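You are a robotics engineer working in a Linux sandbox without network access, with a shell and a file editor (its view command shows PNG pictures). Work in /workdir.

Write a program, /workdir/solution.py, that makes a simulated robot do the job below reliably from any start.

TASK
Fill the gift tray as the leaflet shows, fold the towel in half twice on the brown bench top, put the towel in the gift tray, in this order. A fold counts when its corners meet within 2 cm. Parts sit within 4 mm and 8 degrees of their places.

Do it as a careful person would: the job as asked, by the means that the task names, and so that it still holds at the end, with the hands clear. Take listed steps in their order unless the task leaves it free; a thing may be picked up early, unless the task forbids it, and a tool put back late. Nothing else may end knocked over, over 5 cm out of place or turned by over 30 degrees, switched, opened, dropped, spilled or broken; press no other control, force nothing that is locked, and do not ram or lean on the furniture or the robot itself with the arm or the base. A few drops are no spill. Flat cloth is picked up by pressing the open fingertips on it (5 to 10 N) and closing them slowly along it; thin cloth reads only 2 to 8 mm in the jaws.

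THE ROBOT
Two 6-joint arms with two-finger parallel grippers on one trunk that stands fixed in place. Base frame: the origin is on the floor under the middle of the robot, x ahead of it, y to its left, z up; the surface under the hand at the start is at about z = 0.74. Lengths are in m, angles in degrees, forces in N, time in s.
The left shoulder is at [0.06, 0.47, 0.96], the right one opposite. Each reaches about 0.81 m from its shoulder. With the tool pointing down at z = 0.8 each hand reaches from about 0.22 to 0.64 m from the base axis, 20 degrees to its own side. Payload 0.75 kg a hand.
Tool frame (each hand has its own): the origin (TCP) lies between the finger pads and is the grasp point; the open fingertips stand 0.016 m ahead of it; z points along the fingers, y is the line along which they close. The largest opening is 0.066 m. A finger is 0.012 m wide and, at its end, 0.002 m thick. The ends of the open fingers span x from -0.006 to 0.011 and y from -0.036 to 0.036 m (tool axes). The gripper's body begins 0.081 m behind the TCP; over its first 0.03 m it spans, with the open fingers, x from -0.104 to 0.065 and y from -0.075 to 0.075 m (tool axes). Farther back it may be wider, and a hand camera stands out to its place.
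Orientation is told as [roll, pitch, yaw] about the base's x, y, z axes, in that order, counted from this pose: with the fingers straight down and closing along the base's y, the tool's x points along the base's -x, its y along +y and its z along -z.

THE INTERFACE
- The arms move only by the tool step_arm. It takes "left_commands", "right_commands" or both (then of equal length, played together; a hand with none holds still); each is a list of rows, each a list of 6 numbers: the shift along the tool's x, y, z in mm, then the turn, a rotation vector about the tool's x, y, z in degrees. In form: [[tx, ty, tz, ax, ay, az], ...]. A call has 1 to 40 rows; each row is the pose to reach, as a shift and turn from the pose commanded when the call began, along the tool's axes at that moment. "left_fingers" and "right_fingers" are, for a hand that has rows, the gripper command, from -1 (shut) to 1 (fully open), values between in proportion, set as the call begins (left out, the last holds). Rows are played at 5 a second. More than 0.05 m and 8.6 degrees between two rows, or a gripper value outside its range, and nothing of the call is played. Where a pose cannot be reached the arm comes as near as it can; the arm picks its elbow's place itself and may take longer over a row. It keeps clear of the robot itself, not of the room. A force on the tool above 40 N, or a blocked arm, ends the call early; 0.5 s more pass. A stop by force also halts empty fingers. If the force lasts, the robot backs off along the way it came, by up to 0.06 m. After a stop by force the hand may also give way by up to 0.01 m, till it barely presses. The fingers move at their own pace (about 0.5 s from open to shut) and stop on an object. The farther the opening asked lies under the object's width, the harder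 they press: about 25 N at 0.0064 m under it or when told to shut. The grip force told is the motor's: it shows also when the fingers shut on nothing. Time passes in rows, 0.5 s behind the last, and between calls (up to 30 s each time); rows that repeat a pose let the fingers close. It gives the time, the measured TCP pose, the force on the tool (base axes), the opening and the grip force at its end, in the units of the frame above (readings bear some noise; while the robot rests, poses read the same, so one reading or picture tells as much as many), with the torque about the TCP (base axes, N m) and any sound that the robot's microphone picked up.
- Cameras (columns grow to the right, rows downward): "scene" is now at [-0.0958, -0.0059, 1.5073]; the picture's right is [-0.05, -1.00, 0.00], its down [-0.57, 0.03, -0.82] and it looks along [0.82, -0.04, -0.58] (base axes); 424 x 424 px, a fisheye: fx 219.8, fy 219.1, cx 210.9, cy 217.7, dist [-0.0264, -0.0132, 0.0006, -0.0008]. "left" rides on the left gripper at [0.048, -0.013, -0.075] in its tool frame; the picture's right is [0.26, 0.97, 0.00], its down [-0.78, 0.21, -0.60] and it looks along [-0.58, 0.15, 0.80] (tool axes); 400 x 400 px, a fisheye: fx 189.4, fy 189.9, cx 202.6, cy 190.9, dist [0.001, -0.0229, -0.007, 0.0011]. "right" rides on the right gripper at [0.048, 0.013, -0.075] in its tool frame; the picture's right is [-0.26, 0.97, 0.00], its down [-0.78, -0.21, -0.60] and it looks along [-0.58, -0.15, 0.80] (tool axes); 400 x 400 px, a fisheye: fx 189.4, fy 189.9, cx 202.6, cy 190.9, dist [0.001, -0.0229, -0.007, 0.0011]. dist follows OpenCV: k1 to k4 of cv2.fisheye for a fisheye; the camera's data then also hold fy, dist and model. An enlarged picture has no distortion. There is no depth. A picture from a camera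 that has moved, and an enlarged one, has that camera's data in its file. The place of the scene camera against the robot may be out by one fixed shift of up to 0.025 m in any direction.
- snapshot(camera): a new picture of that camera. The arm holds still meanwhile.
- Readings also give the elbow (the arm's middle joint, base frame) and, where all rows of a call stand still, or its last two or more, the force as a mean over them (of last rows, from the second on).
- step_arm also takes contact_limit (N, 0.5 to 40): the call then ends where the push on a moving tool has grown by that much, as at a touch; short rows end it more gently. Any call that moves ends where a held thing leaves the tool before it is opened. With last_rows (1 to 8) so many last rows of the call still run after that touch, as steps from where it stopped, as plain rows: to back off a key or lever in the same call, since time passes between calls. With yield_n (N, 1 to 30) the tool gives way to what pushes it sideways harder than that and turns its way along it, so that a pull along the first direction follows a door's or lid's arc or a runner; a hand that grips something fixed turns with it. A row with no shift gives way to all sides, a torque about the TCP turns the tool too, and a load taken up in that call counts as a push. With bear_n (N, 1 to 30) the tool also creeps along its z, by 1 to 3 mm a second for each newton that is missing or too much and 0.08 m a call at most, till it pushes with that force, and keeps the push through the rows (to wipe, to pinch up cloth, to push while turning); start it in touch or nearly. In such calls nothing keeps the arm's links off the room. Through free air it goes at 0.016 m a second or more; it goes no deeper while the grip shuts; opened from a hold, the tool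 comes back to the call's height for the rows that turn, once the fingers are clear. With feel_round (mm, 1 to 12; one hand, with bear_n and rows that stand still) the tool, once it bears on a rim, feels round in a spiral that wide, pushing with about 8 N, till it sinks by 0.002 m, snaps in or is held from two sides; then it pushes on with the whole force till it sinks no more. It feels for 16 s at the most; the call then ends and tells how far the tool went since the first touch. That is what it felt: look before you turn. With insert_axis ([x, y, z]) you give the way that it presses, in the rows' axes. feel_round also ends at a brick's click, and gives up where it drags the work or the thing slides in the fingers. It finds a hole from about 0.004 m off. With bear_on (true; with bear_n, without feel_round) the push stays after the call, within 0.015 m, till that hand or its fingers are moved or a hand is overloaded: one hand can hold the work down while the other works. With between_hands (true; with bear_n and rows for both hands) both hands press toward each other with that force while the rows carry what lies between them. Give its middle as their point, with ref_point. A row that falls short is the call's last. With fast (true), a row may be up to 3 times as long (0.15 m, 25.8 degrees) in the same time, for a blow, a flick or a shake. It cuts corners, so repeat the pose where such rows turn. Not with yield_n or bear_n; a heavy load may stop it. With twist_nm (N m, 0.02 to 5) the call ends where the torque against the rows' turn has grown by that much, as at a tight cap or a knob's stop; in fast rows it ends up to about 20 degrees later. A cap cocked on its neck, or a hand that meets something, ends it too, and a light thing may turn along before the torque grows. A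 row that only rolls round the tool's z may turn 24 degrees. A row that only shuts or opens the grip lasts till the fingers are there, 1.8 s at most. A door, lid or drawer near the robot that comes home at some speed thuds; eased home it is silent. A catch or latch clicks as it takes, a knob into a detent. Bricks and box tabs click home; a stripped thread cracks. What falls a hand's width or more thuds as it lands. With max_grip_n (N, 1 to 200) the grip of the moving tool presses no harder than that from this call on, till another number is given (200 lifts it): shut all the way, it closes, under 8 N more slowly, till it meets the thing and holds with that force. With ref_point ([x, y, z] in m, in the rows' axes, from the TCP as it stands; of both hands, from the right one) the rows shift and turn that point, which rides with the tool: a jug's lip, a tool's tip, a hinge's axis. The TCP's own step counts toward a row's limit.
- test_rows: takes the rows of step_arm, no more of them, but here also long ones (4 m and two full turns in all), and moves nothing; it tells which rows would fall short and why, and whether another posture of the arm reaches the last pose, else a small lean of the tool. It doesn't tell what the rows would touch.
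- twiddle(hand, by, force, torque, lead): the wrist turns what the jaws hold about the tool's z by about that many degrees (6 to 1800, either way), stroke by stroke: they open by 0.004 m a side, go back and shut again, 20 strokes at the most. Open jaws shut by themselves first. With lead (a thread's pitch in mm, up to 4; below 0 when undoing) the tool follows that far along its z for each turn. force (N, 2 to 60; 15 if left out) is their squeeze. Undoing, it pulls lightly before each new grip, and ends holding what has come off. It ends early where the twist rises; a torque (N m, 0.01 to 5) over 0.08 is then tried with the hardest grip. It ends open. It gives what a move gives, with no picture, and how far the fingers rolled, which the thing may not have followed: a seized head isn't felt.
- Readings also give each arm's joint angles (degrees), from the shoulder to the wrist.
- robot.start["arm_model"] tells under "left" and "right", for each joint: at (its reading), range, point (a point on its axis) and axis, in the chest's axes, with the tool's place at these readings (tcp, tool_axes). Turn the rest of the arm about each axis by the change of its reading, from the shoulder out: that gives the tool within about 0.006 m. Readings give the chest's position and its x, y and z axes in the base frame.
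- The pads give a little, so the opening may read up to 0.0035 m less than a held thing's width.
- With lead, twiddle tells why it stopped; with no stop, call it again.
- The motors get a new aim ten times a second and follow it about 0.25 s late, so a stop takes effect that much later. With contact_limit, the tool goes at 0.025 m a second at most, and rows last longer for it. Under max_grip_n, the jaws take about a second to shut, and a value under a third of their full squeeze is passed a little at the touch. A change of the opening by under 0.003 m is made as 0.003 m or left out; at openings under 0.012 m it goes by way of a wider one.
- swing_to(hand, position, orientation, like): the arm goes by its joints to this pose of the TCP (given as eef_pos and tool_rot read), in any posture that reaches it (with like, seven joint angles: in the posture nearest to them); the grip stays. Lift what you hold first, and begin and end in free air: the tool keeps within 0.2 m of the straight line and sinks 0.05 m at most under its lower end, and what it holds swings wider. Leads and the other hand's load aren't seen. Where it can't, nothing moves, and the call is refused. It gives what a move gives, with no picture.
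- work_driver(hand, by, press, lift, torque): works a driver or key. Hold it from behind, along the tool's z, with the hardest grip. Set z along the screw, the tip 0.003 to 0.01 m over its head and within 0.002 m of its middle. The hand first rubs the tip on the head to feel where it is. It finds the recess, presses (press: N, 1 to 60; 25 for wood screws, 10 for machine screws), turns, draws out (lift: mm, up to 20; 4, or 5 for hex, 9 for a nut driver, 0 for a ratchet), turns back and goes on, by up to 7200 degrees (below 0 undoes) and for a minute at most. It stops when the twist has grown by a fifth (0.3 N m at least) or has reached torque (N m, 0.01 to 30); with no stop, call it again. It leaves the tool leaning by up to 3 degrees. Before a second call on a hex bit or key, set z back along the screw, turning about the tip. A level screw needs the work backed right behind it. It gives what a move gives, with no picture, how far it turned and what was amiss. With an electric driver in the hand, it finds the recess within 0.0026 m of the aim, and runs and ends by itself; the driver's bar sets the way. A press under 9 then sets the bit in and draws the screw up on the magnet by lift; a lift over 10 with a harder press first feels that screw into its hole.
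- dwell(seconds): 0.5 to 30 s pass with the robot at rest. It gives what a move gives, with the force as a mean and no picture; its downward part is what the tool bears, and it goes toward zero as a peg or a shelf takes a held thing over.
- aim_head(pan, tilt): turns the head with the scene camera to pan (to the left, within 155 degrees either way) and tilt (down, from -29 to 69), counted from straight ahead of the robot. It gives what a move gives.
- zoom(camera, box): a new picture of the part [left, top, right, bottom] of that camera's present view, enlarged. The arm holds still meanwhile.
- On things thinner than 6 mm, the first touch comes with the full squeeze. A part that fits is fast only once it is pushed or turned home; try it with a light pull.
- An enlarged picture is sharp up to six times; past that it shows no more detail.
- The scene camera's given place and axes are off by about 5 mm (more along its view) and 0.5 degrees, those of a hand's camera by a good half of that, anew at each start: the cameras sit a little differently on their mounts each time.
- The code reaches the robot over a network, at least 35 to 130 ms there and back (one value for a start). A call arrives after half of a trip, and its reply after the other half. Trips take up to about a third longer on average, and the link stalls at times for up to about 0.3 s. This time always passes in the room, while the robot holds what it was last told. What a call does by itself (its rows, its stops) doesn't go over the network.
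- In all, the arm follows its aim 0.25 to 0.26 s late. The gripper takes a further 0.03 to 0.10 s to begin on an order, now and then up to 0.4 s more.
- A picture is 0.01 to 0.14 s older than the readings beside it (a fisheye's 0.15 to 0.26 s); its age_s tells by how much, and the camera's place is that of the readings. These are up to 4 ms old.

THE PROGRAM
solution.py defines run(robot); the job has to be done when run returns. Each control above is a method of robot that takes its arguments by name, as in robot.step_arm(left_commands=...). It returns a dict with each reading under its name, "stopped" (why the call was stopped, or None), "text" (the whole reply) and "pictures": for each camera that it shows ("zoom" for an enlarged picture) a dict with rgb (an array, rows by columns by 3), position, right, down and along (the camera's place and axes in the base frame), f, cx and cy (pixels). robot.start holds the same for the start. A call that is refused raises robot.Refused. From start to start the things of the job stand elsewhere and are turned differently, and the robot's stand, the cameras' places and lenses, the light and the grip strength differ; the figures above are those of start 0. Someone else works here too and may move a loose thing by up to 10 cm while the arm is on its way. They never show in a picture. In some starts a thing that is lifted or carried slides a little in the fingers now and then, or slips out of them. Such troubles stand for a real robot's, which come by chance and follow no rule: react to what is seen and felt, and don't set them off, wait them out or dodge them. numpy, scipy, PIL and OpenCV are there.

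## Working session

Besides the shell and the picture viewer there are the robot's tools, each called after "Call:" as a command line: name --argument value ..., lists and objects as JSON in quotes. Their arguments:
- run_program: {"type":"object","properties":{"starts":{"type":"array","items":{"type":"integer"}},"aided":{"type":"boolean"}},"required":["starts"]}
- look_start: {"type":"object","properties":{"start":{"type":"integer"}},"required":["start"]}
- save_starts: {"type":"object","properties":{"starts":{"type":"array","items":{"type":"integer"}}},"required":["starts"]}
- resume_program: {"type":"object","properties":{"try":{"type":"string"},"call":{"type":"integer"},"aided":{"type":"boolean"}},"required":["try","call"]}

Start 0 reads:
time_s: 0.0
left_eef_pos: [0.3455, 0.0694, 0.9877]
left_tool_rot: [0.8, 0.5, -0.3]
left_force: [-0.1, -0.3, 0.5]
left_torque: [-0.02, -0.03, 0.02]
left_width: 0.066
left_grasp_force: 0.0
left_joint angles: [54.6, 28.5, 0.0, 63.0, 0.0, 89.5, 54.2]
left_elbow: [0.1729, 0.3109, 1.1949]
right_eef_pos: [0.345, -0.2351, 1.0685]
right_tool_rot: [-0.5, 0.6, 0.2]
right_force: [-0.4, 0.3, -1.1]
right_torque: [0.0, -0.03, -0.01]
right_width: 0.066
right_grasp_force: 0.0
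right_joint angles: [39.5, 2.5, 0.0, 85.4, 0.0, 93.0, 39.3]
right_elbow: [0.1158, -0.4241, 1.2569]
chest position: [-0.0001, -0.0001, 0.96]
chest axes: [[1.0, 0.0004, 0.0], [-0.0004, 1.0, 0.0], [0.0, 0.0, 1.0]]
head pan, tilt: [-3.0, 35.1]
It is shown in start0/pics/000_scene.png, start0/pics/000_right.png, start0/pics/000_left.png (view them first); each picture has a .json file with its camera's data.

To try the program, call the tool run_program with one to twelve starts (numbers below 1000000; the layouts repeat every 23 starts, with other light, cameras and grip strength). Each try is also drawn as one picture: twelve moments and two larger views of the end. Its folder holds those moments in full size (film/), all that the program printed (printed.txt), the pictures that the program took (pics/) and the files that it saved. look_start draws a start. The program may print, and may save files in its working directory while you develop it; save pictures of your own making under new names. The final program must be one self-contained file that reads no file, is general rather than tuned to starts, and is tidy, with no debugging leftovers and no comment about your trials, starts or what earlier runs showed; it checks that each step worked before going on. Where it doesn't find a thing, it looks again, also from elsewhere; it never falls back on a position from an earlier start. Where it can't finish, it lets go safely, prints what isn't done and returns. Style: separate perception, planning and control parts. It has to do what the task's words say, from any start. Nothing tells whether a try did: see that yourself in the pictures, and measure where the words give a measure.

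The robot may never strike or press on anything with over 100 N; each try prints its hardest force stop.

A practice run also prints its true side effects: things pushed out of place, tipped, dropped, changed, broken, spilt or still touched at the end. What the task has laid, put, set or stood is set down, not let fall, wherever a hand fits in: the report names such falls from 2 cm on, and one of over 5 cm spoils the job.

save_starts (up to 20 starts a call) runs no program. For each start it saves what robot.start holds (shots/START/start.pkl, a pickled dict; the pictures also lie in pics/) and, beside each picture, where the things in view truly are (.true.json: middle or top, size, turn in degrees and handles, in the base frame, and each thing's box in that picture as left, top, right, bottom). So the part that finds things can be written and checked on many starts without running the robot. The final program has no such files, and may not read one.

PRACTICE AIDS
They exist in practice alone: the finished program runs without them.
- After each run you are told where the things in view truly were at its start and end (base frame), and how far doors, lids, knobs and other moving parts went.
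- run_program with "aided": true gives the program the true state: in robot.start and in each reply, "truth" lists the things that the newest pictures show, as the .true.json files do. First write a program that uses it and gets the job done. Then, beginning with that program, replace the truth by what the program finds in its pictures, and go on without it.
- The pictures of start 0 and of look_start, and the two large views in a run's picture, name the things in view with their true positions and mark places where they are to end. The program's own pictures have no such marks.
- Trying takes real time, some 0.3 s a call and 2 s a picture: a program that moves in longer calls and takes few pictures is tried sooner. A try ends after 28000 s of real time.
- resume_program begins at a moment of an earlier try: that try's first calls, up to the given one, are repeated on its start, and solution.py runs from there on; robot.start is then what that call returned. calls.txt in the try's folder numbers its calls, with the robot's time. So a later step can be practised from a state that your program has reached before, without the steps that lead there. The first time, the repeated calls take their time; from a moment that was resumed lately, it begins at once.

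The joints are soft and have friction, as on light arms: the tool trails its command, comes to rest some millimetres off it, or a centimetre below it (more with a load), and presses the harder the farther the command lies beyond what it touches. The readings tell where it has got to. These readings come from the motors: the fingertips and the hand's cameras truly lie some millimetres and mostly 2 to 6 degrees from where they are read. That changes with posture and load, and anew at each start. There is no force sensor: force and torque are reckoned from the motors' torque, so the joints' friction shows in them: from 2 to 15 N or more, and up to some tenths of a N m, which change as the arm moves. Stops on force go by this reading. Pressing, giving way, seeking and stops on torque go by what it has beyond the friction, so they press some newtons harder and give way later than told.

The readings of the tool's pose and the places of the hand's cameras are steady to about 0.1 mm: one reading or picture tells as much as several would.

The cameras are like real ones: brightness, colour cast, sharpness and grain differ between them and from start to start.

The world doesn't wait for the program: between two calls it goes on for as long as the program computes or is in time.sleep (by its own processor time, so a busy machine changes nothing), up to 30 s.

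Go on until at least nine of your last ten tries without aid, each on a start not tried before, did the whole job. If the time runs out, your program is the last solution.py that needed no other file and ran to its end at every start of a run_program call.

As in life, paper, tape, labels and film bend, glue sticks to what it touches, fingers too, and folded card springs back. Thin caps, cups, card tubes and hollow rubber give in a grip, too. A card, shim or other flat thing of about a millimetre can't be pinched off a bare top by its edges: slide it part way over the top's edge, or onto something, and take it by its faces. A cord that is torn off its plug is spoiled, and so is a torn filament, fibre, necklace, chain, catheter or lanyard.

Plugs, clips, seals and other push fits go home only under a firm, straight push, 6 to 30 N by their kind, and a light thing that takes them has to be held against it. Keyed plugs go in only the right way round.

```bash
cd /workdir; ls -laR . | head -50; cat start0/pics/*.json; nproc; free -g; python3 -c "import cv2, numpy, scipy; print(cv2.__version__, numpy.__version__, scipy.__version__)"; python3 --version; pip list 2>/dev/null
```

```text
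.:
total 16
drwxr-xr-x  4 agent agent 4096 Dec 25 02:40 .
drwxr-xr-x 22 root  root  4096 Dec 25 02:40 ..
drwxr-xr-x  2 agent agent 4096 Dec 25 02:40 pics
drwxr-xr-x  3 agent agent 4096 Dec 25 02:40 start0

./pics:
total 8
drwxr-xr-x 2 agent agent 4096 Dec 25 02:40 .
drwxr-xr-x 4 agent agent 4096 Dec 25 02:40 ..

./start0:
total 12
drwxr-xr-x 3 agent agent 4096 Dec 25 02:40 .
drwxr-xr-x 4 agent agent 4096 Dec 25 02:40 ..
drwxr-xr-x 2 agent agent 4096 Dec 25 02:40 pics

./start0/pics:
total 636
drwxr-xr-x 2 agent agent   4096 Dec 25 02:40 .
drwxr-xr-x 3 agent agent   4096 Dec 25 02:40 ..
-rw-r--r-- 1 agent agent    272 Jan  1  1970 000_left.json
-rw-r--r-- 1 agent agent 223142 Jan  1  1970 000_left.png
-rw-r--r-- 1 agent agent    276 Jan  1  1970 000_right.json
-rw-r--r-- 1 agent agent 206531 Jan  1  1970 000_right.png
-rw-r--r-- 1 agent agent    277 Jan  1  1970 000_scene.json
-rw-r--r-- 1 agent agent 192610 Jan  1  1970 000_scene.png
{"position": [0.2985, 0.0559, 1.0631], "right": [-0.2521, 0.9676, 0.0142], "down": [0.781, 0.1947, 0.5934], "along": [0.5713, 0.1607, -0.8048], "f": 189.4, "cx": 202.6, "cy": 190.9, "fy": 189.9, "dist": [0.001, -0.0229, -0.007, 0.0011], "model": "fisheye", "age_s": 0.215}{"position": [0.2978, -0.2215, 1.1437], "right": [0.2525, 0.9676, -0.0125], "down": [0.7823, -0.1966, 0.5909], "along": [0.5693, -0.1589, -0.8066], "f": 189.4, "cx": 202.6, "cy": 190.9, "fy": 189.9, "dist": [0.001, -0.0229, -0.007, 0.0011], "model": "fisheye", "age_s": 0.174}{"position": [-0.0958, -0.0059, 1.5073], "right": [-0.052, -0.9986, 0.0], "down": [-0.5744, 0.0299, -0.8181], "along": [0.817, -0.0426, -0.5751], "f": 219.8, "cx": 210.9, "cy": 217.7, "fy": 219.1, "dist": [-0.0264, -0.0132, 0.0006, -0.0008], "model": "fisheye", "age_s": 0.182}2
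               total        used        free      shared  buff/cache   available
Mem:               3           0           3           0           0           3
Swap:              0           0           0
4.12.0 2.3.5 1.16.1
Python 3.13.15
```

View /workdir/start0/pics/000_scene.png

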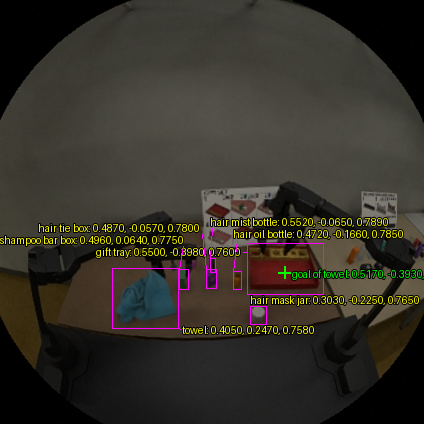

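View /workdir/start0/pics/000_right.png

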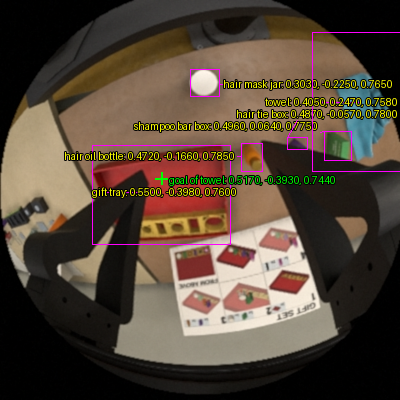

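View /workdir/start0/pics/000_left.png

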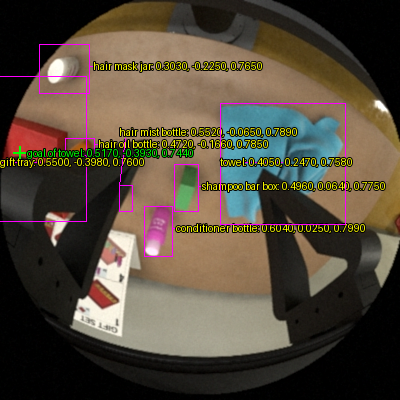

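Call:
save_starts --starts '[0,1,2,3,4,5,6,7,8,9,10,11]'

```text
shots/0: start.pkl, pics/000_scene.true.json, pics/000_right.true.json, pics/000_left.true.json
shots/1: start.pkl, pics/000_scene.true.json, pics/000_right.true.json, pics/000_left.true.json
shots/2: start.pkl, pics/000_scene.true.json, pics/000_right.true.json, pics/000_left.true.json
shots/3: start.pkl, pics/000_scene.true.json, pics/000_right.true.json, pics/000_left.true.json
shots/4: start.pkl, pics/000_scene.true.json, pics/000_right.true.json, pics/000_left.true.json
shots/5: start.pkl, pics/000_scene.true.json, pics/000_right.true.json, pics/000_left.true.json
shots/6: start.pkl, pics/000_scene.true.json, pics/000_right.true.json, pics/000_left.true.json
shots/7: start.pkl, pics/000_scene.true.json, pics/000_right.true.json, pics/000_left.true.json
shots/8: start.pkl, pics/000_scene.true.json, pics/000_right.true.json, pics/000_left.true.json
shots/9: start.pkl, pics/000_scene.true.json, pics/000_right.true.json, pics/000_left.true.json
shots/10: start.pkl, pics/000_scene.true.json, pics/000_right.true.json, pics/000_left.true.json
shots/11: start.pkl, pics/000_scene.true.json, pics/000_right.true.json, pics/000_left.true.json
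```

Call:
look_start --start 1

```text
time_s: 0.0
left_eef_pos: [0.3845, 0.1619, 0.9833]
left_tool_rot: [0.7, 0.7, -0.2]
left_force: [0.0, 0.9, -0.8]
left_torque: [-0.02, -0.04, 0.02]
left_width: 0.066
left_grasp_force: 0.0
left_joint angles: [43.5, 18.9, 0.0, 79.1, 0.0, 83.0, 43.3]
left_elbow: [0.1712, 0.364, 1.2249]
right_eef_pos: [0.3358, -0.1059, 0.9781]
right_tool_rot: [-0.7, 0.5, 0.2]
right_force: [0.3, 0.3, -0.3]
right_torque: [0.01, -0.05, -0.04]
right_width: 0.066
right_grasp_force: 0.0
right_joint angles: [52.8, 20.9, 0.0, 77.0, 0.0, 83.0, 52.6]
right_elbow: [0.1578, -0.3399, 1.2189]
chest position: [0.0, -0.0, 0.96]
chest axes: [[1.0, 0.0, 0.0], [0.0, 1.0, 0.0], [0.0, 0.0, 1.0]]
head pan, tilt: [-6.6, 52.9]
pictures: runs/002_start1/pics/000_scene.png, runs/002_start1/pics/000_right.png, runs/002_start1/pics/000_left.png
```

```bash
cd /workdir; ls -R shots/0; cat shots/0/pics/000_scene.true.json; echo; cat shots/0/pics/000_left.true.json; python3 -c "
import pickle
d=pickle.load(open('shots/0/start.pkl','rb'))
for k,v in d.items():
    if k=='pictures':
        for c,p in v.items(): print(c,{a:(b if a!='rgb' else b.shape) for a,b in p.items()})
    else: print(k,repr(v))
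"
```

```text
shots/0:
pics
start.pkl

shots/0/pics:
000_left.json
000_left.png
000_left.true.json
000_right.json
000_right.png
000_right.true.json
000_scene.json
000_scene.png
000_scene.true.json
{"time_s": 0.0, "things": [{"name": "gift tray", "centre": [0.55, -0.398, 0.76], "size": [0.25, 0.32, 0.04], "yaw": 172.0, "tilt": 0, "foot_top_z": [0.74, 0.78], "box": [247, 243, 323, 294]}, {"name": "hair mask jar", "centre": [0.303, -0.225, 0.765], "size": [0.05, 0.05, 0.05], "yaw": 142.0, "tilt": 0, "foot_top_z": [0.74, 0.79], "box": [250, 306, 266, 324]}, {"name": "shampoo bar box", "centre": [0.496, 0.064, 0.775], "size": [0.054, 0.025, 0.07], "yaw": -3.0, "tilt": 0, "foot_top_z": [0.74, 0.81], "box": [179, 269, 188, 289]}, {"name": "hair oil bottle", "centre": [0.472, -0.166, 0.785], "size": [0.032, 0.031, 0.091], "yaw": 153.0, "tilt": 0, "foot_top_z": [0.74, 0.831], "box": [233, 271, 241, 289]}, {"name": "hair tie box", "centre": [0.487, -0.057, 0.78], "size": [0.042, 0.02, 0.08], "yaw": -56.0, "tilt": 0, "foot_top_z": [0.74, 0.82], "box": [206, 269, 216, 288]}, {"name": "hair mist bottle", "centre": [0.552, -0.065, 0.789], "size": [0.024, 0.023, 0.098], "yaw": -114.0, "tilt": 0, "foot_top_z": [0.74, 0.838], "box": [210, 258, 215, 272]}, {"name": "conditioner bottle", "centre": [0.604, 0.025, 0.799], "size": [0.04, 0.039, 0.118], "yaw": -84.0, "tilt": 0, "foot_top_z": [0.74, 0.858]}, {"name": "towel", "centre": [0.405, 0.247, 0.758], "corners": [[0.282, 0.316, 0.754], [0.341, 0.088, 0.743], [0.572, 0.179, 0.743], [0.469, 0.309, 0.743]], "top_z": 0.808, "own_corners": [[0.282, 0.316, 0.754], [0.403, 0.266, 0.743], [0.572, 0.179, 0.743], [0.341, 0.088, 0.743]], "lies_open": 0.37, "box": [112, 268, 178, 328]}, {"name": "brown bench top", "top": [0.605, 0.02, 0.74], "size":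 [1.23, 0.74], "yaw": -90.0}, {"name": "gift tray", "top": [0.517, -0.393, 0.744], "size": [0.172, 0.308], "yaw": 172.0}]}
{"time_s": 0.0, "things": [{"name": "gift tray", "centre": [0.55, -0.398, 0.76], "size": [0.25, 0.32, 0.04], "yaw": 172.0, "tilt": 0, "foot_top_z": [0.74, 0.78], "box": [-1, 76, 86, 221]}, {"name": "hair mask jar", "centre": [0.303, -0.225, 0.765], "size": [0.05, 0.05, 0.05], "yaw": 142.0, "tilt": 0, "foot_top_z": [0.74, 0.79], "box": [39, 44, 89, 93]}, {"name": "shampoo bar box", "centre": [0.496, 0.064, 0.775], "size": [0.054, 0.025, 0.07], "yaw": -3.0, "tilt": 0, "foot_top_z": [0.74, 0.81], "box": [174, 164, 198, 211]}, {"name": "hair oil bottle", "centre": [0.472, -0.166, 0.785], "size": [0.032, 0.031, 0.091], "yaw": 153.0, "tilt": 0, "foot_top_z": [0.74, 0.831], "box": [65, 138, 94, 155]}, {"name": "hair tie box", "centre": [0.487, -0.057, 0.78], "size": [0.042, 0.02, 0.08], "yaw": -56.0, "tilt": 0, "foot_top_z": [0.74, 0.82]}, {"name": "hair mist bottle", "centre": [0.552, -0.065, 0.789], "size": [0.024, 0.023, 0.098], "yaw": -114.0, "tilt": 0, "foot_top_z": [0.74, 0.838], "box": [119, 185, 132, 211]}, {"name": "conditioner bottle", "centre": [0.604, 0.025, 0.799], "size": [0.04, 0.039, 0.118], "yaw": -84.0, "tilt": 0, "foot_top_z": [0.74, 0.858], "box": [144, 206, 172, 256]}, {"name": "towel", "centre": [0.405, 0.247, 0.758], "corners": [[0.282, 0.316, 0.754], [0.341, 0.088, 0.743], [0.572, 0.179, 0.743], [0.469, 0.309, 0.743]], "top_z": 0.808, "own_corners": [[0.282, 0.316, 0.754], [0.403, 0.266, 0.743], [0.572, 0.179, 0.743], [0.341, 0.088, 0.743]], "lies_open": 0.37, "box": [220, 103, 345, 224]}, {"name": "brown bench top", "top": [0.605, 0.02, 0.74], "size": [1.23, 0.74], "yaw": -90.0}, {"name": "gift tray", "top": [0.517, -0.393, 0.744],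 "size": [0.172, 0.308], "yaw": 172.0}]}stopped None
text 'time_s: 0.0\nleft_eef_pos: [0.3455, 0.0694, 0.9877]\nleft_tool_rot: [0.8, 0.5, -0.3]\nleft_force: [-0.1, -0.3, 0.5]\nleft_torque: [-0.02, -0.03, 0.02]\nleft_width: 0.066\nleft_grasp_force: 0.0\nleft_joint angles: [54.6, 28.5, 0.0, 63.0, 0.0, 89.5, 54.2]\nleft_elbow: [0.1729, 0.3109, 1.1949]\nright_eef_pos: [0.345, -0.2351, 1.0685]\nright_tool_rot: [-0.5, 0.6, 0.2]\nright_force: [-0.4, 0.3, -1.1]\nright_torque: [0.0, -0.03, -0.01]\nright_width: 0.066\nright_grasp_force: 0.0\nright_joint angles: [39.5, 2.5, 0.0, 85.4, 0.0, 93.0, 39.3]\nright_elbow: [0.1158, -0.4241, 1.2569]\nchest position: [-0.0001, -0.0001, 0.96]\nchest axes: [[1.0, 0.0004, 0.0], [-0.0004, 1.0, 0.0], [0.0, 0.0, 1.0]]\nhead pan, tilt: [-3.0, 35.1]'
time_s 0.0
left_eef_pos [0.3455, 0.0694, 0.9877]
left_tool_rot [0.8, 0.5, -0.3]
left_force [-0.1, -0.3, 0.5]
left_torque [-0.02, -0.03, 0.02]
left_width 0.066
left_grasp_force 0.0
left_joint angles [54.6, 28.5, 0.0, 63.0, 0.0, 89.5, 54.2]
left_elbow [0.1729, 0.3109, 1.1949]
right_eef_pos [0.345, -0.2351, 1.0685]
right_tool_rot [-0.5, 0.6, 0.2]
right_force [-0.4, 0.3, -1.1]
right_torque [0.0, -0.03, -0.01]
right_width 0.066
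right_grasp_force 0.0
right_joint angles [39.5, 2.5, 0.0, 85.4, 0.0, 93.0, 39.3]
right_elbow [0.1158, -0.4241, 1.2569]
chest position [-0.0001, -0.0001, 0.96]
chest axes [[1.0, 0.0004, 0.0], [-0.0004, 1.0, 0.0], [0.0, 0.0, 1.0]]
head pan, tilt [-3.0, 35.1]
scene {'position': array([-0.0958, -0.0059,  1.5073]), 'right': array([-0.052 , -0.9986,  0.    ]), 'down': array([-0.5744,  0.0299, -0.8181]), 'along': array([ 0.817 , -0.0426, -0.5751]), 'f': 219.8, 'cx': 210.9, 'cy': 217.7, 'fy': 219.1, 'dist': array([-0.0264, -0.0132,  0.0006, -0.0008]), 'model': 'fisheye', 'age_s': 0.182, 'rgb': (424, 424, 3)}
right {'position': array([ 0.2978, -0.2215,  1.1437]), 'right': array([ 0.2525,  0.9676, -0.0125]), 'down': array([ 0.7823, -0.1966,  0.5909]), 'along': array([ 0.5693, -0.1589, -0.8066]), 'f': 189.4, 'cx': 202.6, 'cy': 190.9, 'fy': 189.9, 'dist': array([ 0.001 , -0.0229, -0.007 ,  0.0011]), 'model': 'fisheye', 'age_s': 0.174, 'rgb': (400, 400, 3)}
left {'position': array([0.2985, 0.0559, 1.0631]), 'right': array([-0.2521,  0.9676,  0.0142]), 'down': array([0.781 , 0.1947, 0.5934]), 'along': array([ 0.5713,  0.1607, -0.8048]), 'f': 189.4, 'cx': 202.6, 'cy': 190.9, 'fy': 189.9, 'dist': array([ 0.001 , -0.0229, -0.007 ,  0.0011]), 'model': 'fisheye', 'age_s': 0.215, 'rgb': (400, 400, 3)}
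arm_model {'left': {'at': [54.55, 28.49, 0.01, 62.98, -0.02, 89.49, 54.23], 'range': [[-175.0, 175.0], [-104.0, 70.0], [0.0, 0.0], [2.0, 178.0], [-175.0, 175.0], [-105.0, 126.0], [-175.0, 175.0]], 'point': [[0.06, 0.47, -0.0481], [0.06, 0.47, 0.0], [0.06, 0.47, 0.0], [0.1733, 0.3108, 0.2353], [0.2893, 0.1479, 0.2301], [0.3473, 0.0665, 0.2275], [0.3463, 0.0679, 0.1228]], 'axis': [[0.0, 0.0, -1.0], [0.8147, 0.5799, 0.0], [0.0, 0.0, 0.0], [0.8147, 0.5799, 0.0], [-0.5797, 0.8144, 0.0257], [0.8147, 0.5799, 0.0003], [0.0095, -0.0139, 0.9999]], 'slides': [False, False, False, False, False, False, False], 'tcp': [0.3455, 0.0692, 0.0278], 'tool_axes': [[-1.0, 0.0048, 0.0087], [0.005, 0.9999, 0.0138], [-0.0087, 0.0139, -0.9999]]}, 'right': {'at': [39.47, 2.46, 0.0, 85.41, 0.01, 92.98, 39.28], 'range': [[-175.0, 175.0], [-104.0, 70.0], [0.0, 0.0], [2.0, 178.0], [-175.0, 175.0], [-105.0, 126.0], [-175.0, 175.0]], 'point': [[0.06, -0.47, -0.048], [0.06, -0.47, 0.0], [0.06, -0.47, 0.0], [0.1159, -0.424, 0.2972], [0.2701, -0.2969, 0.3046], [0.3473, -0.2334, 0.3083], [0.3461, -0.2344, 0.2036]], 'axis': [[0.0, 0.0, 1.0], [-0.6357, 0.7719, 0.0], [0.0, 0.0, 0.0], [-0.6357, 0.7719, 0.0], [0.7714, 0.6353, 0.0371], [-0.6357, 0.7719, 0.0001], [-0.0116, -0.0094, -0.9999]], 'slides': [False, False, False, False, False, False, False], 'tcp': [0.345, -0.2353, 0.1086], 'tool_axes': [[-0.9999, -0.0025, 0.0109], [-0.0026, 1.0, -0.0094], [-0.0108, -0.0094, -0.9999]]}}
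```

Call:
save_starts --starts '[12,13,14,15,16,17,18,19,20,21,22]'

```text
shots/12: start.pkl, pics/000_scene.true.json, pics/000_right.true.json, pics/000_left.true.json
shots/13: start.pkl, pics/000_scene.true.json, pics/000_right.true.json, pics/000_left.true.json
shots/14: start.pkl, pics/000_scene.true.json, pics/000_right.true.json, pics/000_left.true.json
shots/15: start.pkl, pics/000_scene.true.json, pics/000_right.true.json, pics/000_left.true.json
shots/16: start.pkl, pics/000_scene.true.json, pics/000_right.true.json, pics/000_left.true.json
shots/17: start.pkl, pics/000_scene.true.json, pics/000_right.true.json, pics/000_left.true.json
shots/18: start.pkl, pics/000_scene.true.json, pics/000_right.true.json, pics/000_left.true.json
shots/19: start.pkl, pics/000_scene.true.json, pics/000_right.true.json, pics/000_left.true.json
shots/20: start.pkl, pics/000_scene.true.json, pics/000_right.true.json, pics/000_left.true.json
shots/21: start.pkl, pics/000_scene.true.json, pics/000_right.true.json, pics/000_left.true.json
shots/22: start.pkl, pics/000_scene.true.json, pics/000_right.true.json, pics/000_left.true.json
```

View /workdir/runs/002_start1/pics/000_scene.png

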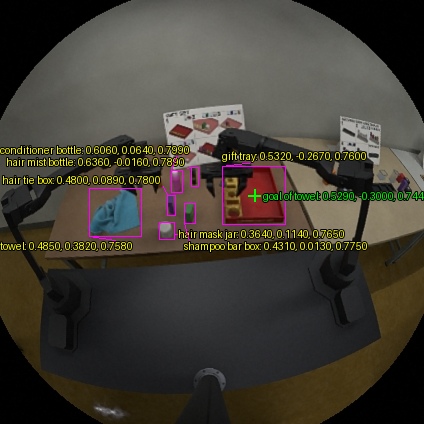

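```bash
cd /workdir; mkdir -p tools view; cat > tools/sheet.py <<'E'
import pickle,json,numpy as np,cv2
for g in range(2):
    ims=[]
    for s in range(g*12,min(23,g*12+12)):
        d=pickle.load(open(f'shots/{s}/start.pkl','rb'))
        im=d['pictures']['scene']['rgb'].copy()
        im=np.clip(im.astype(float)*1.5,0,255).astype(np.uint8)
        cv2.putText(im,str(s),(5,25),0,0.8,(255,255,0),2)
        ims.append(im)
    while len(ims)<12: ims.append(np.zeros_like(ims[0]))
    sh=np.vstack([np.hstack(ims[i*4:i*4+4]) for i in range(3)])
    cv2.imwrite(f'view/sheet{g}.png',sh[...,::-1])
for s in range(23):
    T={}
    for c in ['scene','left','right']:
        for t in json.load(open(f'shots/{s}/pics/000_{c}.true.json'))['things']:
            T[t['name']+('' if 'top' not in t else '_top')]=t
    print('==',s)
    for k,t in T.items():
        if k=='towel': print('  ',k,t['centre'],t['top_z'],t['lies_open'])
        else: print('  ',k,t.get('centre',t.get('top')),t['size'],t['yaw'])
E
python3 tools/sheet.py
```

```text
== 0
   gift tray [0.55, -0.398, 0.76] [0.25, 0.32, 0.04] 172.0
   hair mask jar [0.303, -0.225, 0.765] [0.05, 0.05, 0.05] 142.0
   shampoo bar box [0.496, 0.064, 0.775] [0.054, 0.025, 0.07] -3.0
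   hair oil bottle [0.472, -0.166, 0.785] [0.032, 0.031, 0.091] 153.0
   hair tie box [0.487, -0.057, 0.78] [0.042, 0.02, 0.08] -56.0
   hair mist bottle [0.552, -0.065, 0.789] [0.024, 0.023, 0.098] -114.0
   conditioner bottle [0.604, 0.025, 0.799] [0.04, 0.039, 0.118] -84.0
   towel [0.405, 0.247, 0.758] 0.808 0.37
   brown bench top_top [0.605, 0.02, 0.74] [1.23, 0.74] -90.0
   gift tray_top [0.517, -0.393, 0.744] [0.172, 0.308] 172.0
== 1
   gift tray [0.532, -0.267, 0.76] [0.25, 0.32, 0.04] -95.0
   hair mask jar [0.364, 0.114, 0.765] [0.05, 0.05, 0.05] 147.0
   shampoo bar box [0.431, 0.013, 0.775] [0.054, 0.025, 0.07] 162.0
   hair oil bottle [0.644, 0.155, 0.785] [0.032, 0.031, 0.091] 2.0
   hair tie box [0.48, 0.089, 0.78] [0.042, 0.02, 0.08] -3.0
   hair mist bottle [0.636, -0.016, 0.789] [0.024, 0.023, 0.098] -88.0
   conditioner bottle [0.606, 0.064, 0.799] [0.04, 0.039, 0.118] 85.0
   towel [0.485, 0.382, 0.758] 0.807 0.36
   brown bench top_top [0.655, 0.12, 0.74] [1.23, 0.74] -90.0
   gift tray_top [0.529, -0.3, 0.744] [0.172, 0.308] -95.0
== 2
   gift tray [0.449, -0.286, 0.76] [0.25, 0.32, 0.04] 91.0
   hair mask jar [0.4, -0.053, 0.765] [0.05, 0.05, 0.05] 105.0
   shampoo bar box [0.33, -0.08, 0.775] [0.054, 0.025, 0.07] -94.0
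   hair oil bottle [0.508, -0.047, 0.785] [0.032, 0.031, 0.091] -54.0
   hair tie box [0.509, 0.024, 0.78] [0.042, 0.02, 0.08] 73.0
   hair mist bottle [0.579, -0.033, 0.789] [0.024, 0.023, 0.098] -60.0
   conditioner bottle [0.283, 0.023, 0.799] [0.04, 0.039, 0.118] -172.0
   towel [0.404, 0.303, 0.757] 0.794 0.36
   brown bench top_top [0.605, 0.02, 0.74] [1.23, 0.74] -90.0
   gift tray_top [0.449, -0.253, 0.744] [0.172, 0.308] 91.0
== 3
   gift tray [0.514, -0.3, 0.76] [0.25, 0.32, 0.04] 5.0
   hair mask jar [0.325, -0.06, 0.765] [0.05, 0.05, 0.05] 24.0
   shampoo bar box [0.459, 0.03, 0.775] [0.054, 0.025, 0.07] 87.0
   hair oil bottle [0.49, -0.068, 0.785] [0.032, 0.031, 0.091] 140.0
   hair tie box [0.415, -0.057, 0.78] [0.042, 0.02, 0.08] -67.0
   hair mist bottle [0.596, -0.05, 0.789] [0.024, 0.023, 0.098] -71.0
   conditioner bottle [0.604, 0.024, 0.799] [0.04, 0.039, 0.118] 5.0
   towel [0.453, 0.331, 0.757] 0.806 0.37
   brown bench top_top [0.655, 0.07, 0.74] [1.23, 0.74] -90.0
   gift tray_top [0.547, -0.298, 0.744] [0.172, 0.308] 5.0
== 4
   gift tray [0.478, -0.363, 0.76] [0.25, 0.32, 0.04] -142.0
   hair mask jar [0.312, -0.037, 0.765] [0.05, 0.05, 0.05] 173.0
   shampoo bar box [0.582, -0.044, 0.775] [0.054, 0.025, 0.07] -75.0
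   hair oil bottle [0.498, 0.0, 0.785] [0.032, 0.031, 0.091] -76.0
   hair tie box [0.437, 0.035, 0.78] [0.042, 0.02, 0.08] 178.0
   hair mist bottle [0.56, -0.122, 0.789] [0.024, 0.023, 0.098] -100.0
   conditioner bottle [0.487, -0.079, 0.799] [0.04, 0.039, 0.118] -165.0
   towel [0.41, 0.303, 0.757] 0.798 0.37
   brown bench top_top [0.605, 0.02, 0.74] [1.23, 0.74] -90.0
   gift tray_top [0.452, -0.384, 0.744] [0.172, 0.308] -142.0
== 5
   gift tray [0.513, -0.36, 0.76] [0.25, 0.32, 0.04] -97.0
   hair mask jar [0.302, -0.076, 0.765] [0.05, 0.05, 0.05] 32.0
   shampoo bar box [0.615, -0.071, 0.775] [0.054, 0.025, 0.07] 171.0
   hair oil bottle [0.308, 0.063, 0.785] [0.032, 0.031, 0.091] -99.0
   hair tie box [0.566, -0.183, 0.78] [0.042, 0.02, 0.08] 177.0
   hair mist bottle [0.558, -0.02, 0.789] [0.024, 0.023, 0.098] -61.0
   conditioner bottle [0.439, -0.046, 0.799] [0.04, 0.039, 0.118] -15.0
   towel [0.461, 0.293, 0.759] 0.811 0.35
   brown bench top_top [0.605, 0.02, 0.74] [1.23, 0.74] -90.0
   gift tray_top [0.509, -0.392, 0.744] [0.172, 0.308] -97.0
== 6
   gift tray [0.453, -0.351, 0.76] [0.25, 0.32, 0.04] 79.0
   hair mask jar [0.401, 0.001, 0.765] [0.05, 0.05, 0.05] 70.0
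   shampoo bar box [0.292, -0.13, 0.775] [0.054, 0.025, 0.07] -47.0
   hair oil bottle [0.462, -0.153, 0.785] [0.032, 0.031, 0.091] -167.0
   hair tie box [0.515, -0.036, 0.78] [0.042, 0.02, 0.08] -120.0
   hair mist bottle [0.6, -0.008, 0.789] [0.024, 0.023, 0.098] -84.0
   conditioner bottle [0.616, -0.088, 0.799] [0.04, 0.039, 0.118] 164.0
   towel [0.375, 0.266, 0.759] 0.804 0.34
   brown bench top_top [0.605, 0.02, 0.74] [1.23, 0.74] -90.0
   gift tray_top [0.46, -0.319, 0.744] [0.172, 0.308] 79.0
== 7
   gift tray [0.491, -0.361, 0.76] [0.25, 0.32, 0.04] 92.0
   hair mask jar [0.285, -0.173, 0.765] [0.05, 0.05, 0.05] 172.0
   shampoo bar box [0.525, -0.011, 0.775] [0.054, 0.025, 0.07] -5.0
   hair oil bottle [0.431, 0.008, 0.785] [0.032, 0.031, 0.091] -104.0
   hair tie box [0.51, -0.147, 0.78] [0.042, 0.02, 0.08] -41.0
   hair mist bottle [0.614, -0.089, 0.789] [0.024, 0.023, 0.098] -109.0
   conditioner bottle [0.623, -0.163, 0.799] [0.04, 0.039, 0.118] 27.0
   towel [0.433, 0.261, 0.757] 0.807 0.36
   brown bench top_top [0.605, 0.02, 0.74] [1.23, 0.74] -90.0
   gift tray_top [0.49, -0.328, 0.744] [0.172, 0.308] 92.0
== 8
   gift tray [0.475, -0.491, 0.76] [0.25, 0.32, 0.04] -64.0
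   hair mask jar [0.444, -0.115, 0.765] [0.05, 0.05, 0.05] -96.0
   shampoo bar box [0.404, -0.274, 0.775] [0.054, 0.025, 0.07] 165.0
   hair oil bottle [0.275, -0.068, 0.785] [0.032, 0.031, 0.091] 37.0
   hair tie box [0.333, -0.139, 0.78] [0.042, 0.02, 0.08] 71.0
   hair mist bottle [0.523, -0.187, 0.789] [0.024, 0.023, 0.098] -119.0
   conditioner bottle [0.594, -0.158, 0.799] [0.04, 0.039, 0.118] -87.0
   towel [0.477, 0.162, 0.757] 0.798 0.37
   brown bench top_top [0.605, -0.08, 0.74] [1.23, 0.74] -90.0
   gift tray_top [0.489, -0.52, 0.744] [0.172, 0.308] -64.0
== 9
   gift tray [0.452, -0.403, 0.76] [0.25, 0.32, 0.04] -96.0
   hair mask jar [0.475, -0.152, 0.765] [0.05, 0.05, 0.05] -27.0
   shampoo bar box [0.639, -0.148, 0.775] [0.054, 0.025, 0.07] -19.0
   hair oil bottle [0.375, -0.085, 0.785] [0.032, 0.031, 0.091] -126.0
   hair tie box [0.277, -0.152, 0.78] [0.042, 0.02, 0.08] -11.0
   hair mist bottle [0.529, -0.218, 0.789] [0.024, 0.023, 0.098] -63.0
   conditioner bottle [0.615, -0.063, 0.799] [0.04, 0.039, 0.118] 174.0
   towel [0.361, 0.162, 0.758] 0.808 0.36
   brown bench top_top [0.605, -0.08, 0.74] [1.23, 0.74] -90.0
   gift tray_top [0.449, -0.436, 0.744] [0.172, 0.308] -96.0
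== 10
   gift tray [0.477, -0.346, 0.76] [0.25, 0.32, 0.04] -5.0
   hair mask jar [0.304, -0.05, 0.765] [0.05, 0.05, 0.05] -170.0
   shampoo bar box [0.471, 0.057, 0.775] [0.054, 0.025, 0.07] 73.0
   hair oil bottle [0.421, -0.09, 0.785] [0.032, 0.031, 0.091] -14.0
   hair tie box [0.526, -0.119, 0.78] [0.042, 0.02, 0.08] -69.0
   hair mist bottle [0.498, -0.022, 0.789] [0.024, 0.023, 0.098] -75.0
   conditioner bottle [0.603, -0.1, 0.799] [0.04, 0.039, 0.118] 2.0
   towel [0.377, 0.276, 0.758] 0.807 0.37
   brown bench top_top [0.605, 0.02, 0.74] [1.23, 0.74] -90.0
   gift tray_top [0.51, -0.348, 0.744] [0.172, 0.308] -5.0
== 11
   gift tray [0.489, -0.276, 0.76] [0.25, 0.32, 0.04] -159.0
   hair mask jar [0.309, -0.003, 0.765] [0.05, 0.05, 0.05] -157.0
   shampoo bar box [0.361, 0.098, 0.775] [0.054, 0.025, 0.07] 6.0
   hair oil bottle [0.692, 0.11, 0.785] [0.032, 0.031, 0.091] -28.0
   hair tie box [0.559, 0.016, 0.78] [0.042, 0.02, 0.08] 94.0
   hair mist bottle [0.582, 0.088, 0.789] [0.024, 0.023, 0.098] -115.0
   conditioner bottle [0.481, -0.038, 0.799] [0.04, 0.039, 0.118] 172.0
   towel [0.417, 0.367, 0.758] 0.807 0.37
   brown bench top_top [0.605, 0.12, 0.74] [1.23, 0.74] -90.0
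   gift tray_top [0.458, -0.288, 0.744] [0.172, 0.308] -159.0
== 12
   gift tray [0.428, -0.246, 0.76] [0.25, 0.32, 0.04] -90.0
   hair mask jar [0.351, -0.063, 0.765] [0.05, 0.05, 0.05] -108.0
   shampoo bar box [0.395, 0.144, 0.775] [0.054, 0.025, 0.07] -47.0
   hair oil bottle [0.491, 0.089, 0.785] [0.032, 0.031, 0.091] -55.0
   hair tie box [0.318, 0.083, 0.78] [0.042, 0.02, 0.08] -28.0
   hair mist bottle [0.451, -0.005, 0.789] [0.024, 0.023, 0.098] -66.0
   conditioner bottle [0.552, 0.052, 0.799] [0.04, 0.039, 0.118] -78.0
   towel [0.336, 0.352, 0.758] 0.804 0.37
   brown bench top_top [0.555, 0.12, 0.74] [1.23, 0.74] -90.0
   gift tray_top [0.428, -0.279, 0.744] [0.172, 0.308] -90.0
== 13
   gift tray [0.556, -0.271, 0.76] [0.25, 0.32, 0.04] -116.0
   hair mask jar [0.316, 0.121, 0.765] [0.05, 0.05, 0.05] -97.0
   shampoo bar box [0.485, 0.02, 0.775] [0.054, 0.025, 0.07] 104.0
   hair oil bottle [0.356, 0.015, 0.785] [0.032, 0.031, 0.091] 72.0
   hair tie box [0.312, -0.162, 0.78] [0.042, 0.02, 0.08] 166.0
   hair mist bottle [0.585, 0.054, 0.789] [0.024, 0.023, 0.098] -65.0
   conditioner bottle [0.658, 0.116, 0.799] [0.04, 0.039, 0.118] -68.0
   towel [0.538, 0.317, 0.759] 0.813 0.34
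   brown bench top_top [0.655, 0.07, 0.74] [1.23, 0.74] -90.0
   gift tray_top [0.541, -0.3, 0.744] [0.172, 0.308] -116.0
== 14
   gift tray [0.463, -0.398, 0.76] [0.25, 0.32, 0.04] 24.0
   hair mask jar [0.307, 0.005, 0.765] [0.05, 0.05, 0.05] 178.0
   shampoo bar box [0.531, -0.09, 0.775] [0.054, 0.025, 0.07] 143.0
   hair oil bottle [0.371, -0.071, 0.785] [0.032, 0.031, 0.091] 84.0
   hair tie box [0.295, -0.141, 0.78] [0.042, 0.02, 0.08] 119.0
   hair mist bottle [0.603, -0.102, 0.789] [0.024, 0.023, 0.098] -75.0
   conditioner bottle [0.412, -0.147, 0.799] [0.04, 0.039, 0.118] -168.0
   towel [0.396, 0.221, 0.757] 0.806 0.36
   brown bench top_top [0.605, -0.03, 0.74] [1.23, 0.74] -90.0
   gift tray_top [0.493, -0.384, 0.744] [0.172, 0.308] 24.0
   gift set leaflet [0.804, -0.4, 0.873] [0.42, 0.193, 0.265] -89.0
== 15
   gift tray [0.436, -0.301, 0.76] [0.25, 0.32, 0.04] -88.0
   hair mask jar [0.316, -0.009, 0.765] [0.05, 0.05, 0.05] -15.0
   shampoo bar box [0.448, 0.063, 0.775] [0.054, 0.025, 0.07] 68.0
   hair oil bottle [0.275, 0.09, 0.785] [0.032, 0.031, 0.091] 10.0
   hair tie box [0.338, -0.131, 0.78] [0.042, 0.02, 0.08] 54.0
   hair mist bottle [0.47, -0.078, 0.789] [0.024, 0.023, 0.098] -114.0
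   conditioner bottle [0.549, -0.01, 0.799] [0.04, 0.039, 0.118] 73.0
   towel [0.413, 0.318, 0.758] 0.807 0.35
   brown bench top_top [0.555, 0.07, 0.74] [1.23, 0.74] -90.0
   gift tray_top [0.437, -0.334, 0.744] [0.172, 0.308] -88.0
   gift set leaflet [0.757, -0.28, 0.873] [0.42, 0.193, 0.265] -82.0
== 16
   gift tray [0.48, -0.325, 0.76] [0.25, 0.32, 0.04] -73.0
   hair mask jar [0.41, 0.019, 0.765] [0.05, 0.05, 0.05] -107.0
   shampoo bar box [0.578, -0.01, 0.775] [0.054, 0.025, 0.07] -3.0
   hair oil bottle [0.384, -0.063, 0.785] [0.032, 0.031, 0.091] 105.0
   hair tie box [0.329, -0.043, 0.78] [0.042, 0.02, 0.08] 116.0
   hair mist bottle [0.617, -0.078, 0.789] [0.024, 0.023, 0.098] -120.0
   conditioner bottle [0.457, -0.075, 0.799] [0.04, 0.039, 0.118] 110.0
   towel [0.479, 0.275, 0.758] 0.809 0.36
   brown bench top_top [0.605, 0.02, 0.74] [1.23, 0.74] -90.0
   gift tray_top [0.49, -0.356, 0.744] [0.172, 0.308] -73.0
== 17
   gift tray [0.537, -0.426, 0.76] [0.25, 0.32, 0.04] 8.0
   hair mask jar [0.331, -0.157, 0.765] [0.05, 0.05, 0.05] 19.0
   shampoo bar box [0.65, -0.114, 0.775] [0.054, 0.025, 0.07] -159.0
   hair oil bottle [0.49, -0.214, 0.785] [0.032, 0.031, 0.091] 179.0
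   hair tie box [0.567, -0.045, 0.78] [0.042, 0.02, 0.08] 169.0
   hair mist bottle [0.571, -0.162, 0.789] [0.024, 0.023, 0.098] -83.0
   conditioner bottle [0.399, -0.006, 0.799] [0.04, 0.039, 0.118] 101.0
   towel [0.416, 0.235, 0.758] 0.81 0.36
   brown bench top_top [0.605, -0.03, 0.74] [1.23, 0.74] -90.0
   gift tray_top [0.57, -0.421, 0.744] [0.172, 0.308] 8.0
== 18
   gift tray [0.448, -0.332, 0.76] [0.25, 0.32, 0.04] -85.0
   hair mask jar [0.327, -0.105, 0.765] [0.05, 0.05, 0.05] -113.0
   shampoo bar box [0.289, 0.036, 0.775] [0.054, 0.025, 0.07] 145.0
   hair oil bottle [0.444, 0.035, 0.785] [0.032, 0.031, 0.091] -71.0
   hair tie box [0.556, -0.084, 0.78] [0.042, 0.02, 0.08] -37.0
   hair mist bottle [0.548, -0.144, 0.789] [0.024, 0.023, 0.098] -118.0
   conditioner bottle [0.441, -0.051, 0.799] [0.04, 0.039, 0.118] -67.0
   towel [0.363, 0.272, 0.758] 0.802 0.33
   brown bench top_top [0.605, 0.02, 0.74] [1.23, 0.74] -90.0
   gift tray_top [0.451, -0.365, 0.744] [0.172, 0.308] -85.0
   gift set leaflet [0.773, -0.285, 0.873] [0.42, 0.193, 0.265] -78.0
== 19
   gift tray [0.466, -0.284, 0.76] [0.25, 0.32, 0.04] -93.0
   hair mask jar [0.323, -0.001, 0.765] [0.05, 0.05, 0.05] 148.0
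   shampoo bar box [0.468, -0.093, 0.775] [0.054, 0.025, 0.07] -84.0
   hair oil bottle [0.63, 0.061, 0.785] [0.032, 0.031, 0.091] -84.0
   hair tie box [0.425, 0.056, 0.78] [0.042, 0.02, 0.08] -134.0
   hair mist bottle [0.565, 0.025, 0.789] [0.024, 0.023, 0.098] -89.0
   conditioner bottle [0.511, 0.001, 0.799] [0.04, 0.039, 0.118] 85.0
   towel [0.506, 0.348, 0.759] 0.811 0.35
   brown bench top_top [0.655, 0.07, 0.74] [1.23, 0.74] -90.0
   gift tray_top [0.464, -0.317, 0.744] [0.172, 0.308] -93.0
== 20
   gift tray [0.485, -0.315, 0.76] [0.25, 0.32, 0.04] 26.0
   hair mask jar [0.472, 0.07, 0.765] [0.05, 0.05, 0.05] 142.0
   shampoo bar box [0.437, -0.03, 0.775] [0.054, 0.025, 0.07] 24.0
   hair oil bottle [0.506, 0.001, 0.785] [0.032, 0.031, 0.091] 87.0
   hair tie box [0.548, 0.073, 0.78] [0.042, 0.02, 0.08] 179.0
   hair mist bottle [0.575, -0.073, 0.789] [0.024, 0.023, 0.098] -70.0
   conditioner bottle [0.342, -0.053, 0.799] [0.04, 0.039, 0.118] -50.0
   towel [0.514, 0.318, 0.758] 0.806 0.37
   brown bench top_top [0.655, 0.07, 0.74] [1.23, 0.74] -90.0
   gift tray_top [0.514, -0.3, 0.744] [0.172, 0.308] 26.0
== 21
   gift tray [0.441, -0.224, 0.76] [0.25, 0.32, 0.04] 79.0
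   hair mask jar [0.492, 0.061, 0.765] [0.05, 0.05, 0.05] -29.0
   shampoo bar box [0.611, 0.081, 0.775] [0.054, 0.025, 0.07] 19.0
   hair oil bottle [0.348, -0.002, 0.785] [0.032, 0.031, 0.091] 137.0
   hair tie box [0.298, 0.061, 0.78] [0.042, 0.02, 0.08] 58.0
   hair mist bottle [0.596, 0.015, 0.789] [0.024, 0.023, 0.098] -58.0
   conditioner bottle [0.455, -0.026, 0.799] [0.04, 0.039, 0.118] -86.0
   towel [0.413, 0.395, 0.757] 0.802 0.36
   brown bench top_top [0.605, 0.12, 0.74] [1.23, 0.74] -90.0
   gift tray_top [0.447, -0.192, 0.744] [0.172, 0.308] 79.0
   gift set leaflet [0.796, -0.097, 0.873] [0.42, 0.193, 0.265] -98.0
== 22
   gift tray [0.471, -0.349, 0.76] [0.25, 0.32, 0.04] -103.0
   hair mask jar [0.31, -0.019, 0.765] [0.05, 0.05, 0.05] -104.0
   shampoo bar box [0.379, -0.129, 0.775] [0.054, 0.025, 0.07] -69.0
   hair oil bottle [0.526, 0.0, 0.785] [0.032, 0.031, 0.091] 9.0
   hair tie box [0.539, -0.081, 0.78] [0.042, 0.02, 0.08] 126.0
   hair mist bottle [0.478, -0.066, 0.789] [0.024, 0.023, 0.098] -104.0
   conditioner bottle [0.598, 0.023, 0.799] [0.04, 0.039, 0.118] 34.0
   towel [0.367, 0.244, 0.758] 0.807 0.36
   brown bench top_top [0.605, 0.02, 0.74] [1.23, 0.74] -90.0
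   gift tray_top [0.464, -0.381, 0.744] [0.172, 0.308] -103.0
```

View /workdir/view/sheet0.png

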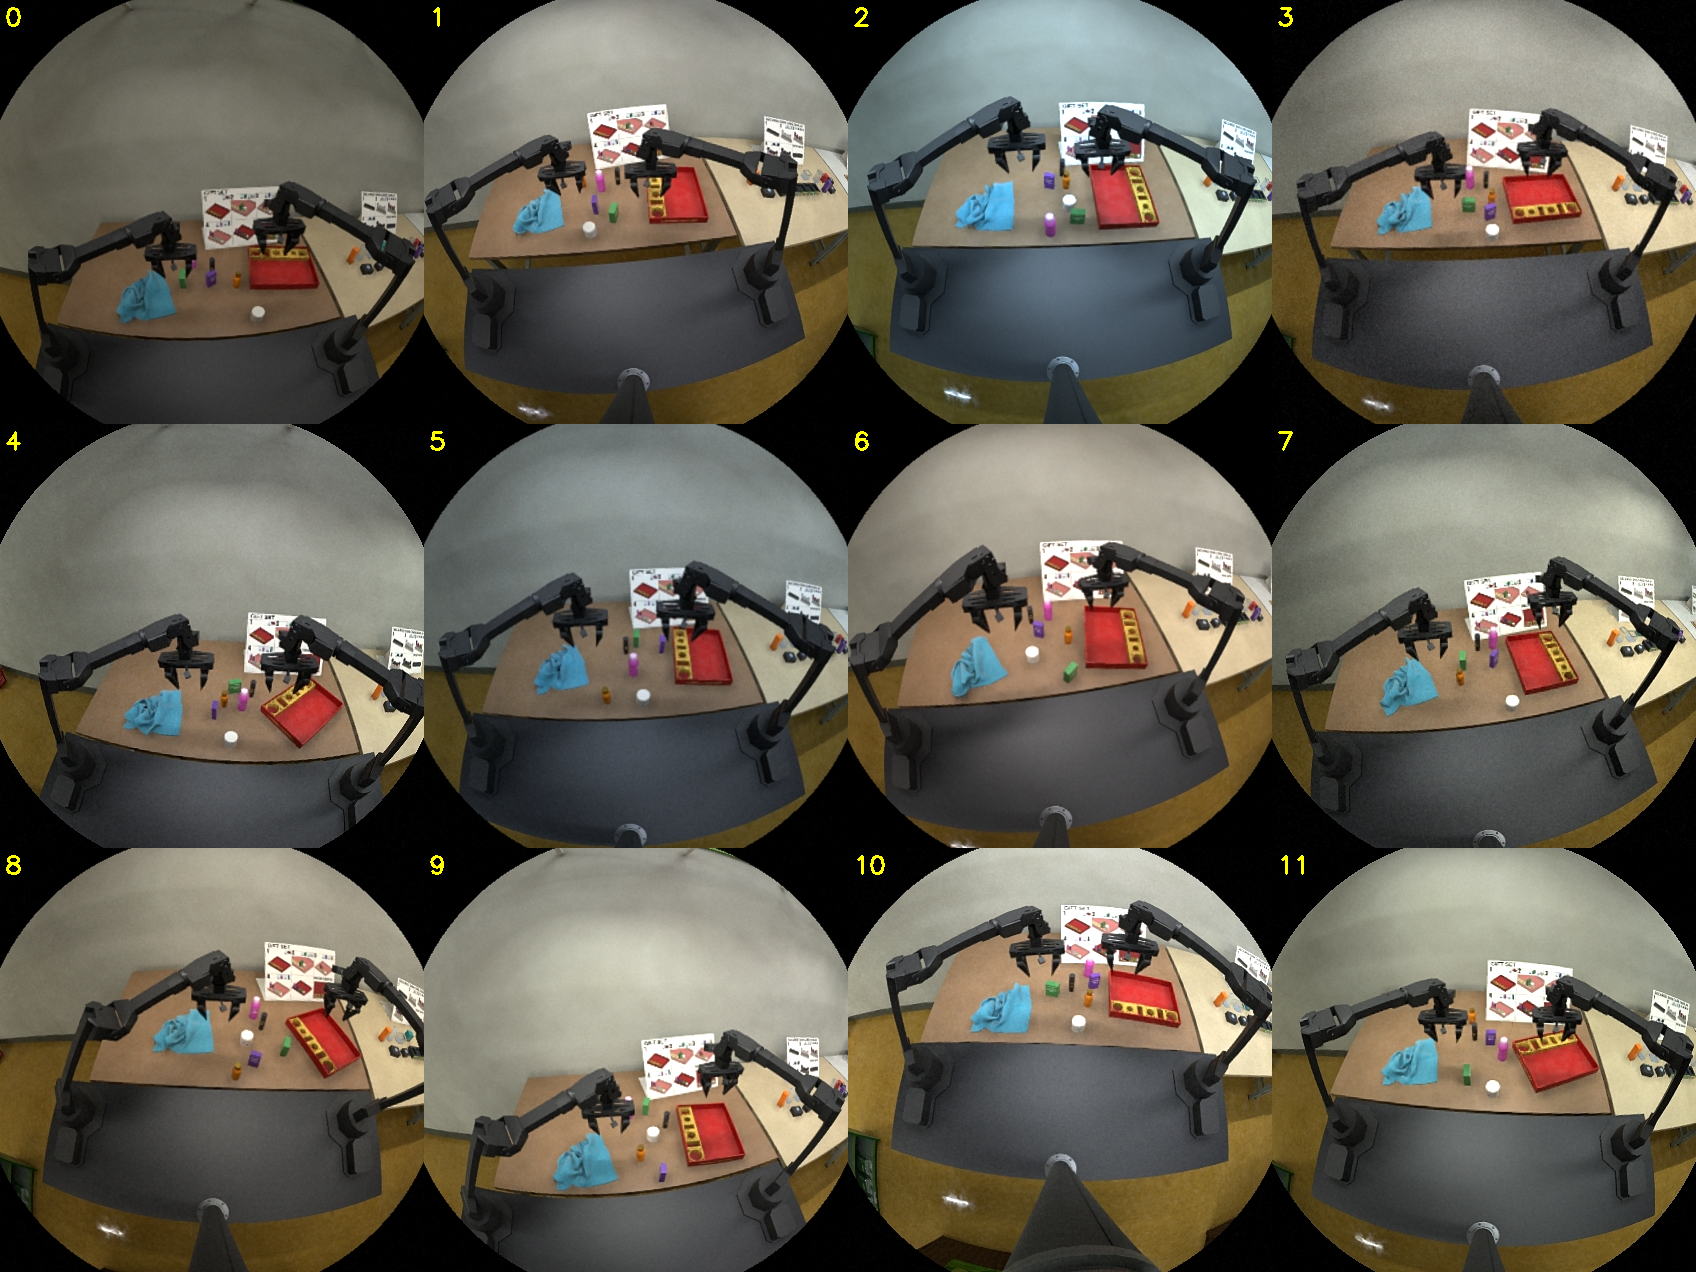

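```bash
cd /workdir; cat > solution.py <<'E'
import numpy as np, cv2, pickle, time
def run(robot):
    print(dir(robot))
    r=robot.swing_to(hand='right',position=[0.30,-0.62,1.05],orientation=[0,0,0])
    print(r['text'])
    r=robot.swing_to(hand='left',position=[0.30,0.62,1.05],orientation=[0,0,0])
    print(r['text'])
    r=robot.aim_head(pan=-10,tilt=45)
    print(r['text'], r['pictures'].keys())
    p=r['pictures']['scene']
    def px(P):
        d=np.array(P)-p['position']; x,y,z=d@p['right'],d@p['down'],d@p['along']
        th=np.arctan2(np.hypot(x,y),z); k=p['dist']; td=th*(1+k[0]*th**2+k[1]*th**4)
        return p['cx']+p['f']*td*x/np.hypot(x,y), p['cy']+p['fy']*td*y/np.hypot(x,y)
    def zoom(P,h):
        u,v=px(P)
        r=robot.zoom(camera='scene',box=[int(u-h),int(v-h),int(u+h),int(v+h)])
        print(r['text']); z=r['pictures']['zoom']; print({a:(b if a!='rgb' else b.shape) for a,b in z.items()})
    zoom([0.85,-0.22,0.87],50)
    for dy in (-0.1,0.1):
        zoom([0.85,-0.22+dy,0.87],35)
    zoom([0.55,-0.398,0.76],50)
    zoom([0.5,-0.05,0.76],55)
    zoom([0.405,0.247,0.76],50)
    print(robot.start.get('truth'))
E
```

```text
(no output)
```

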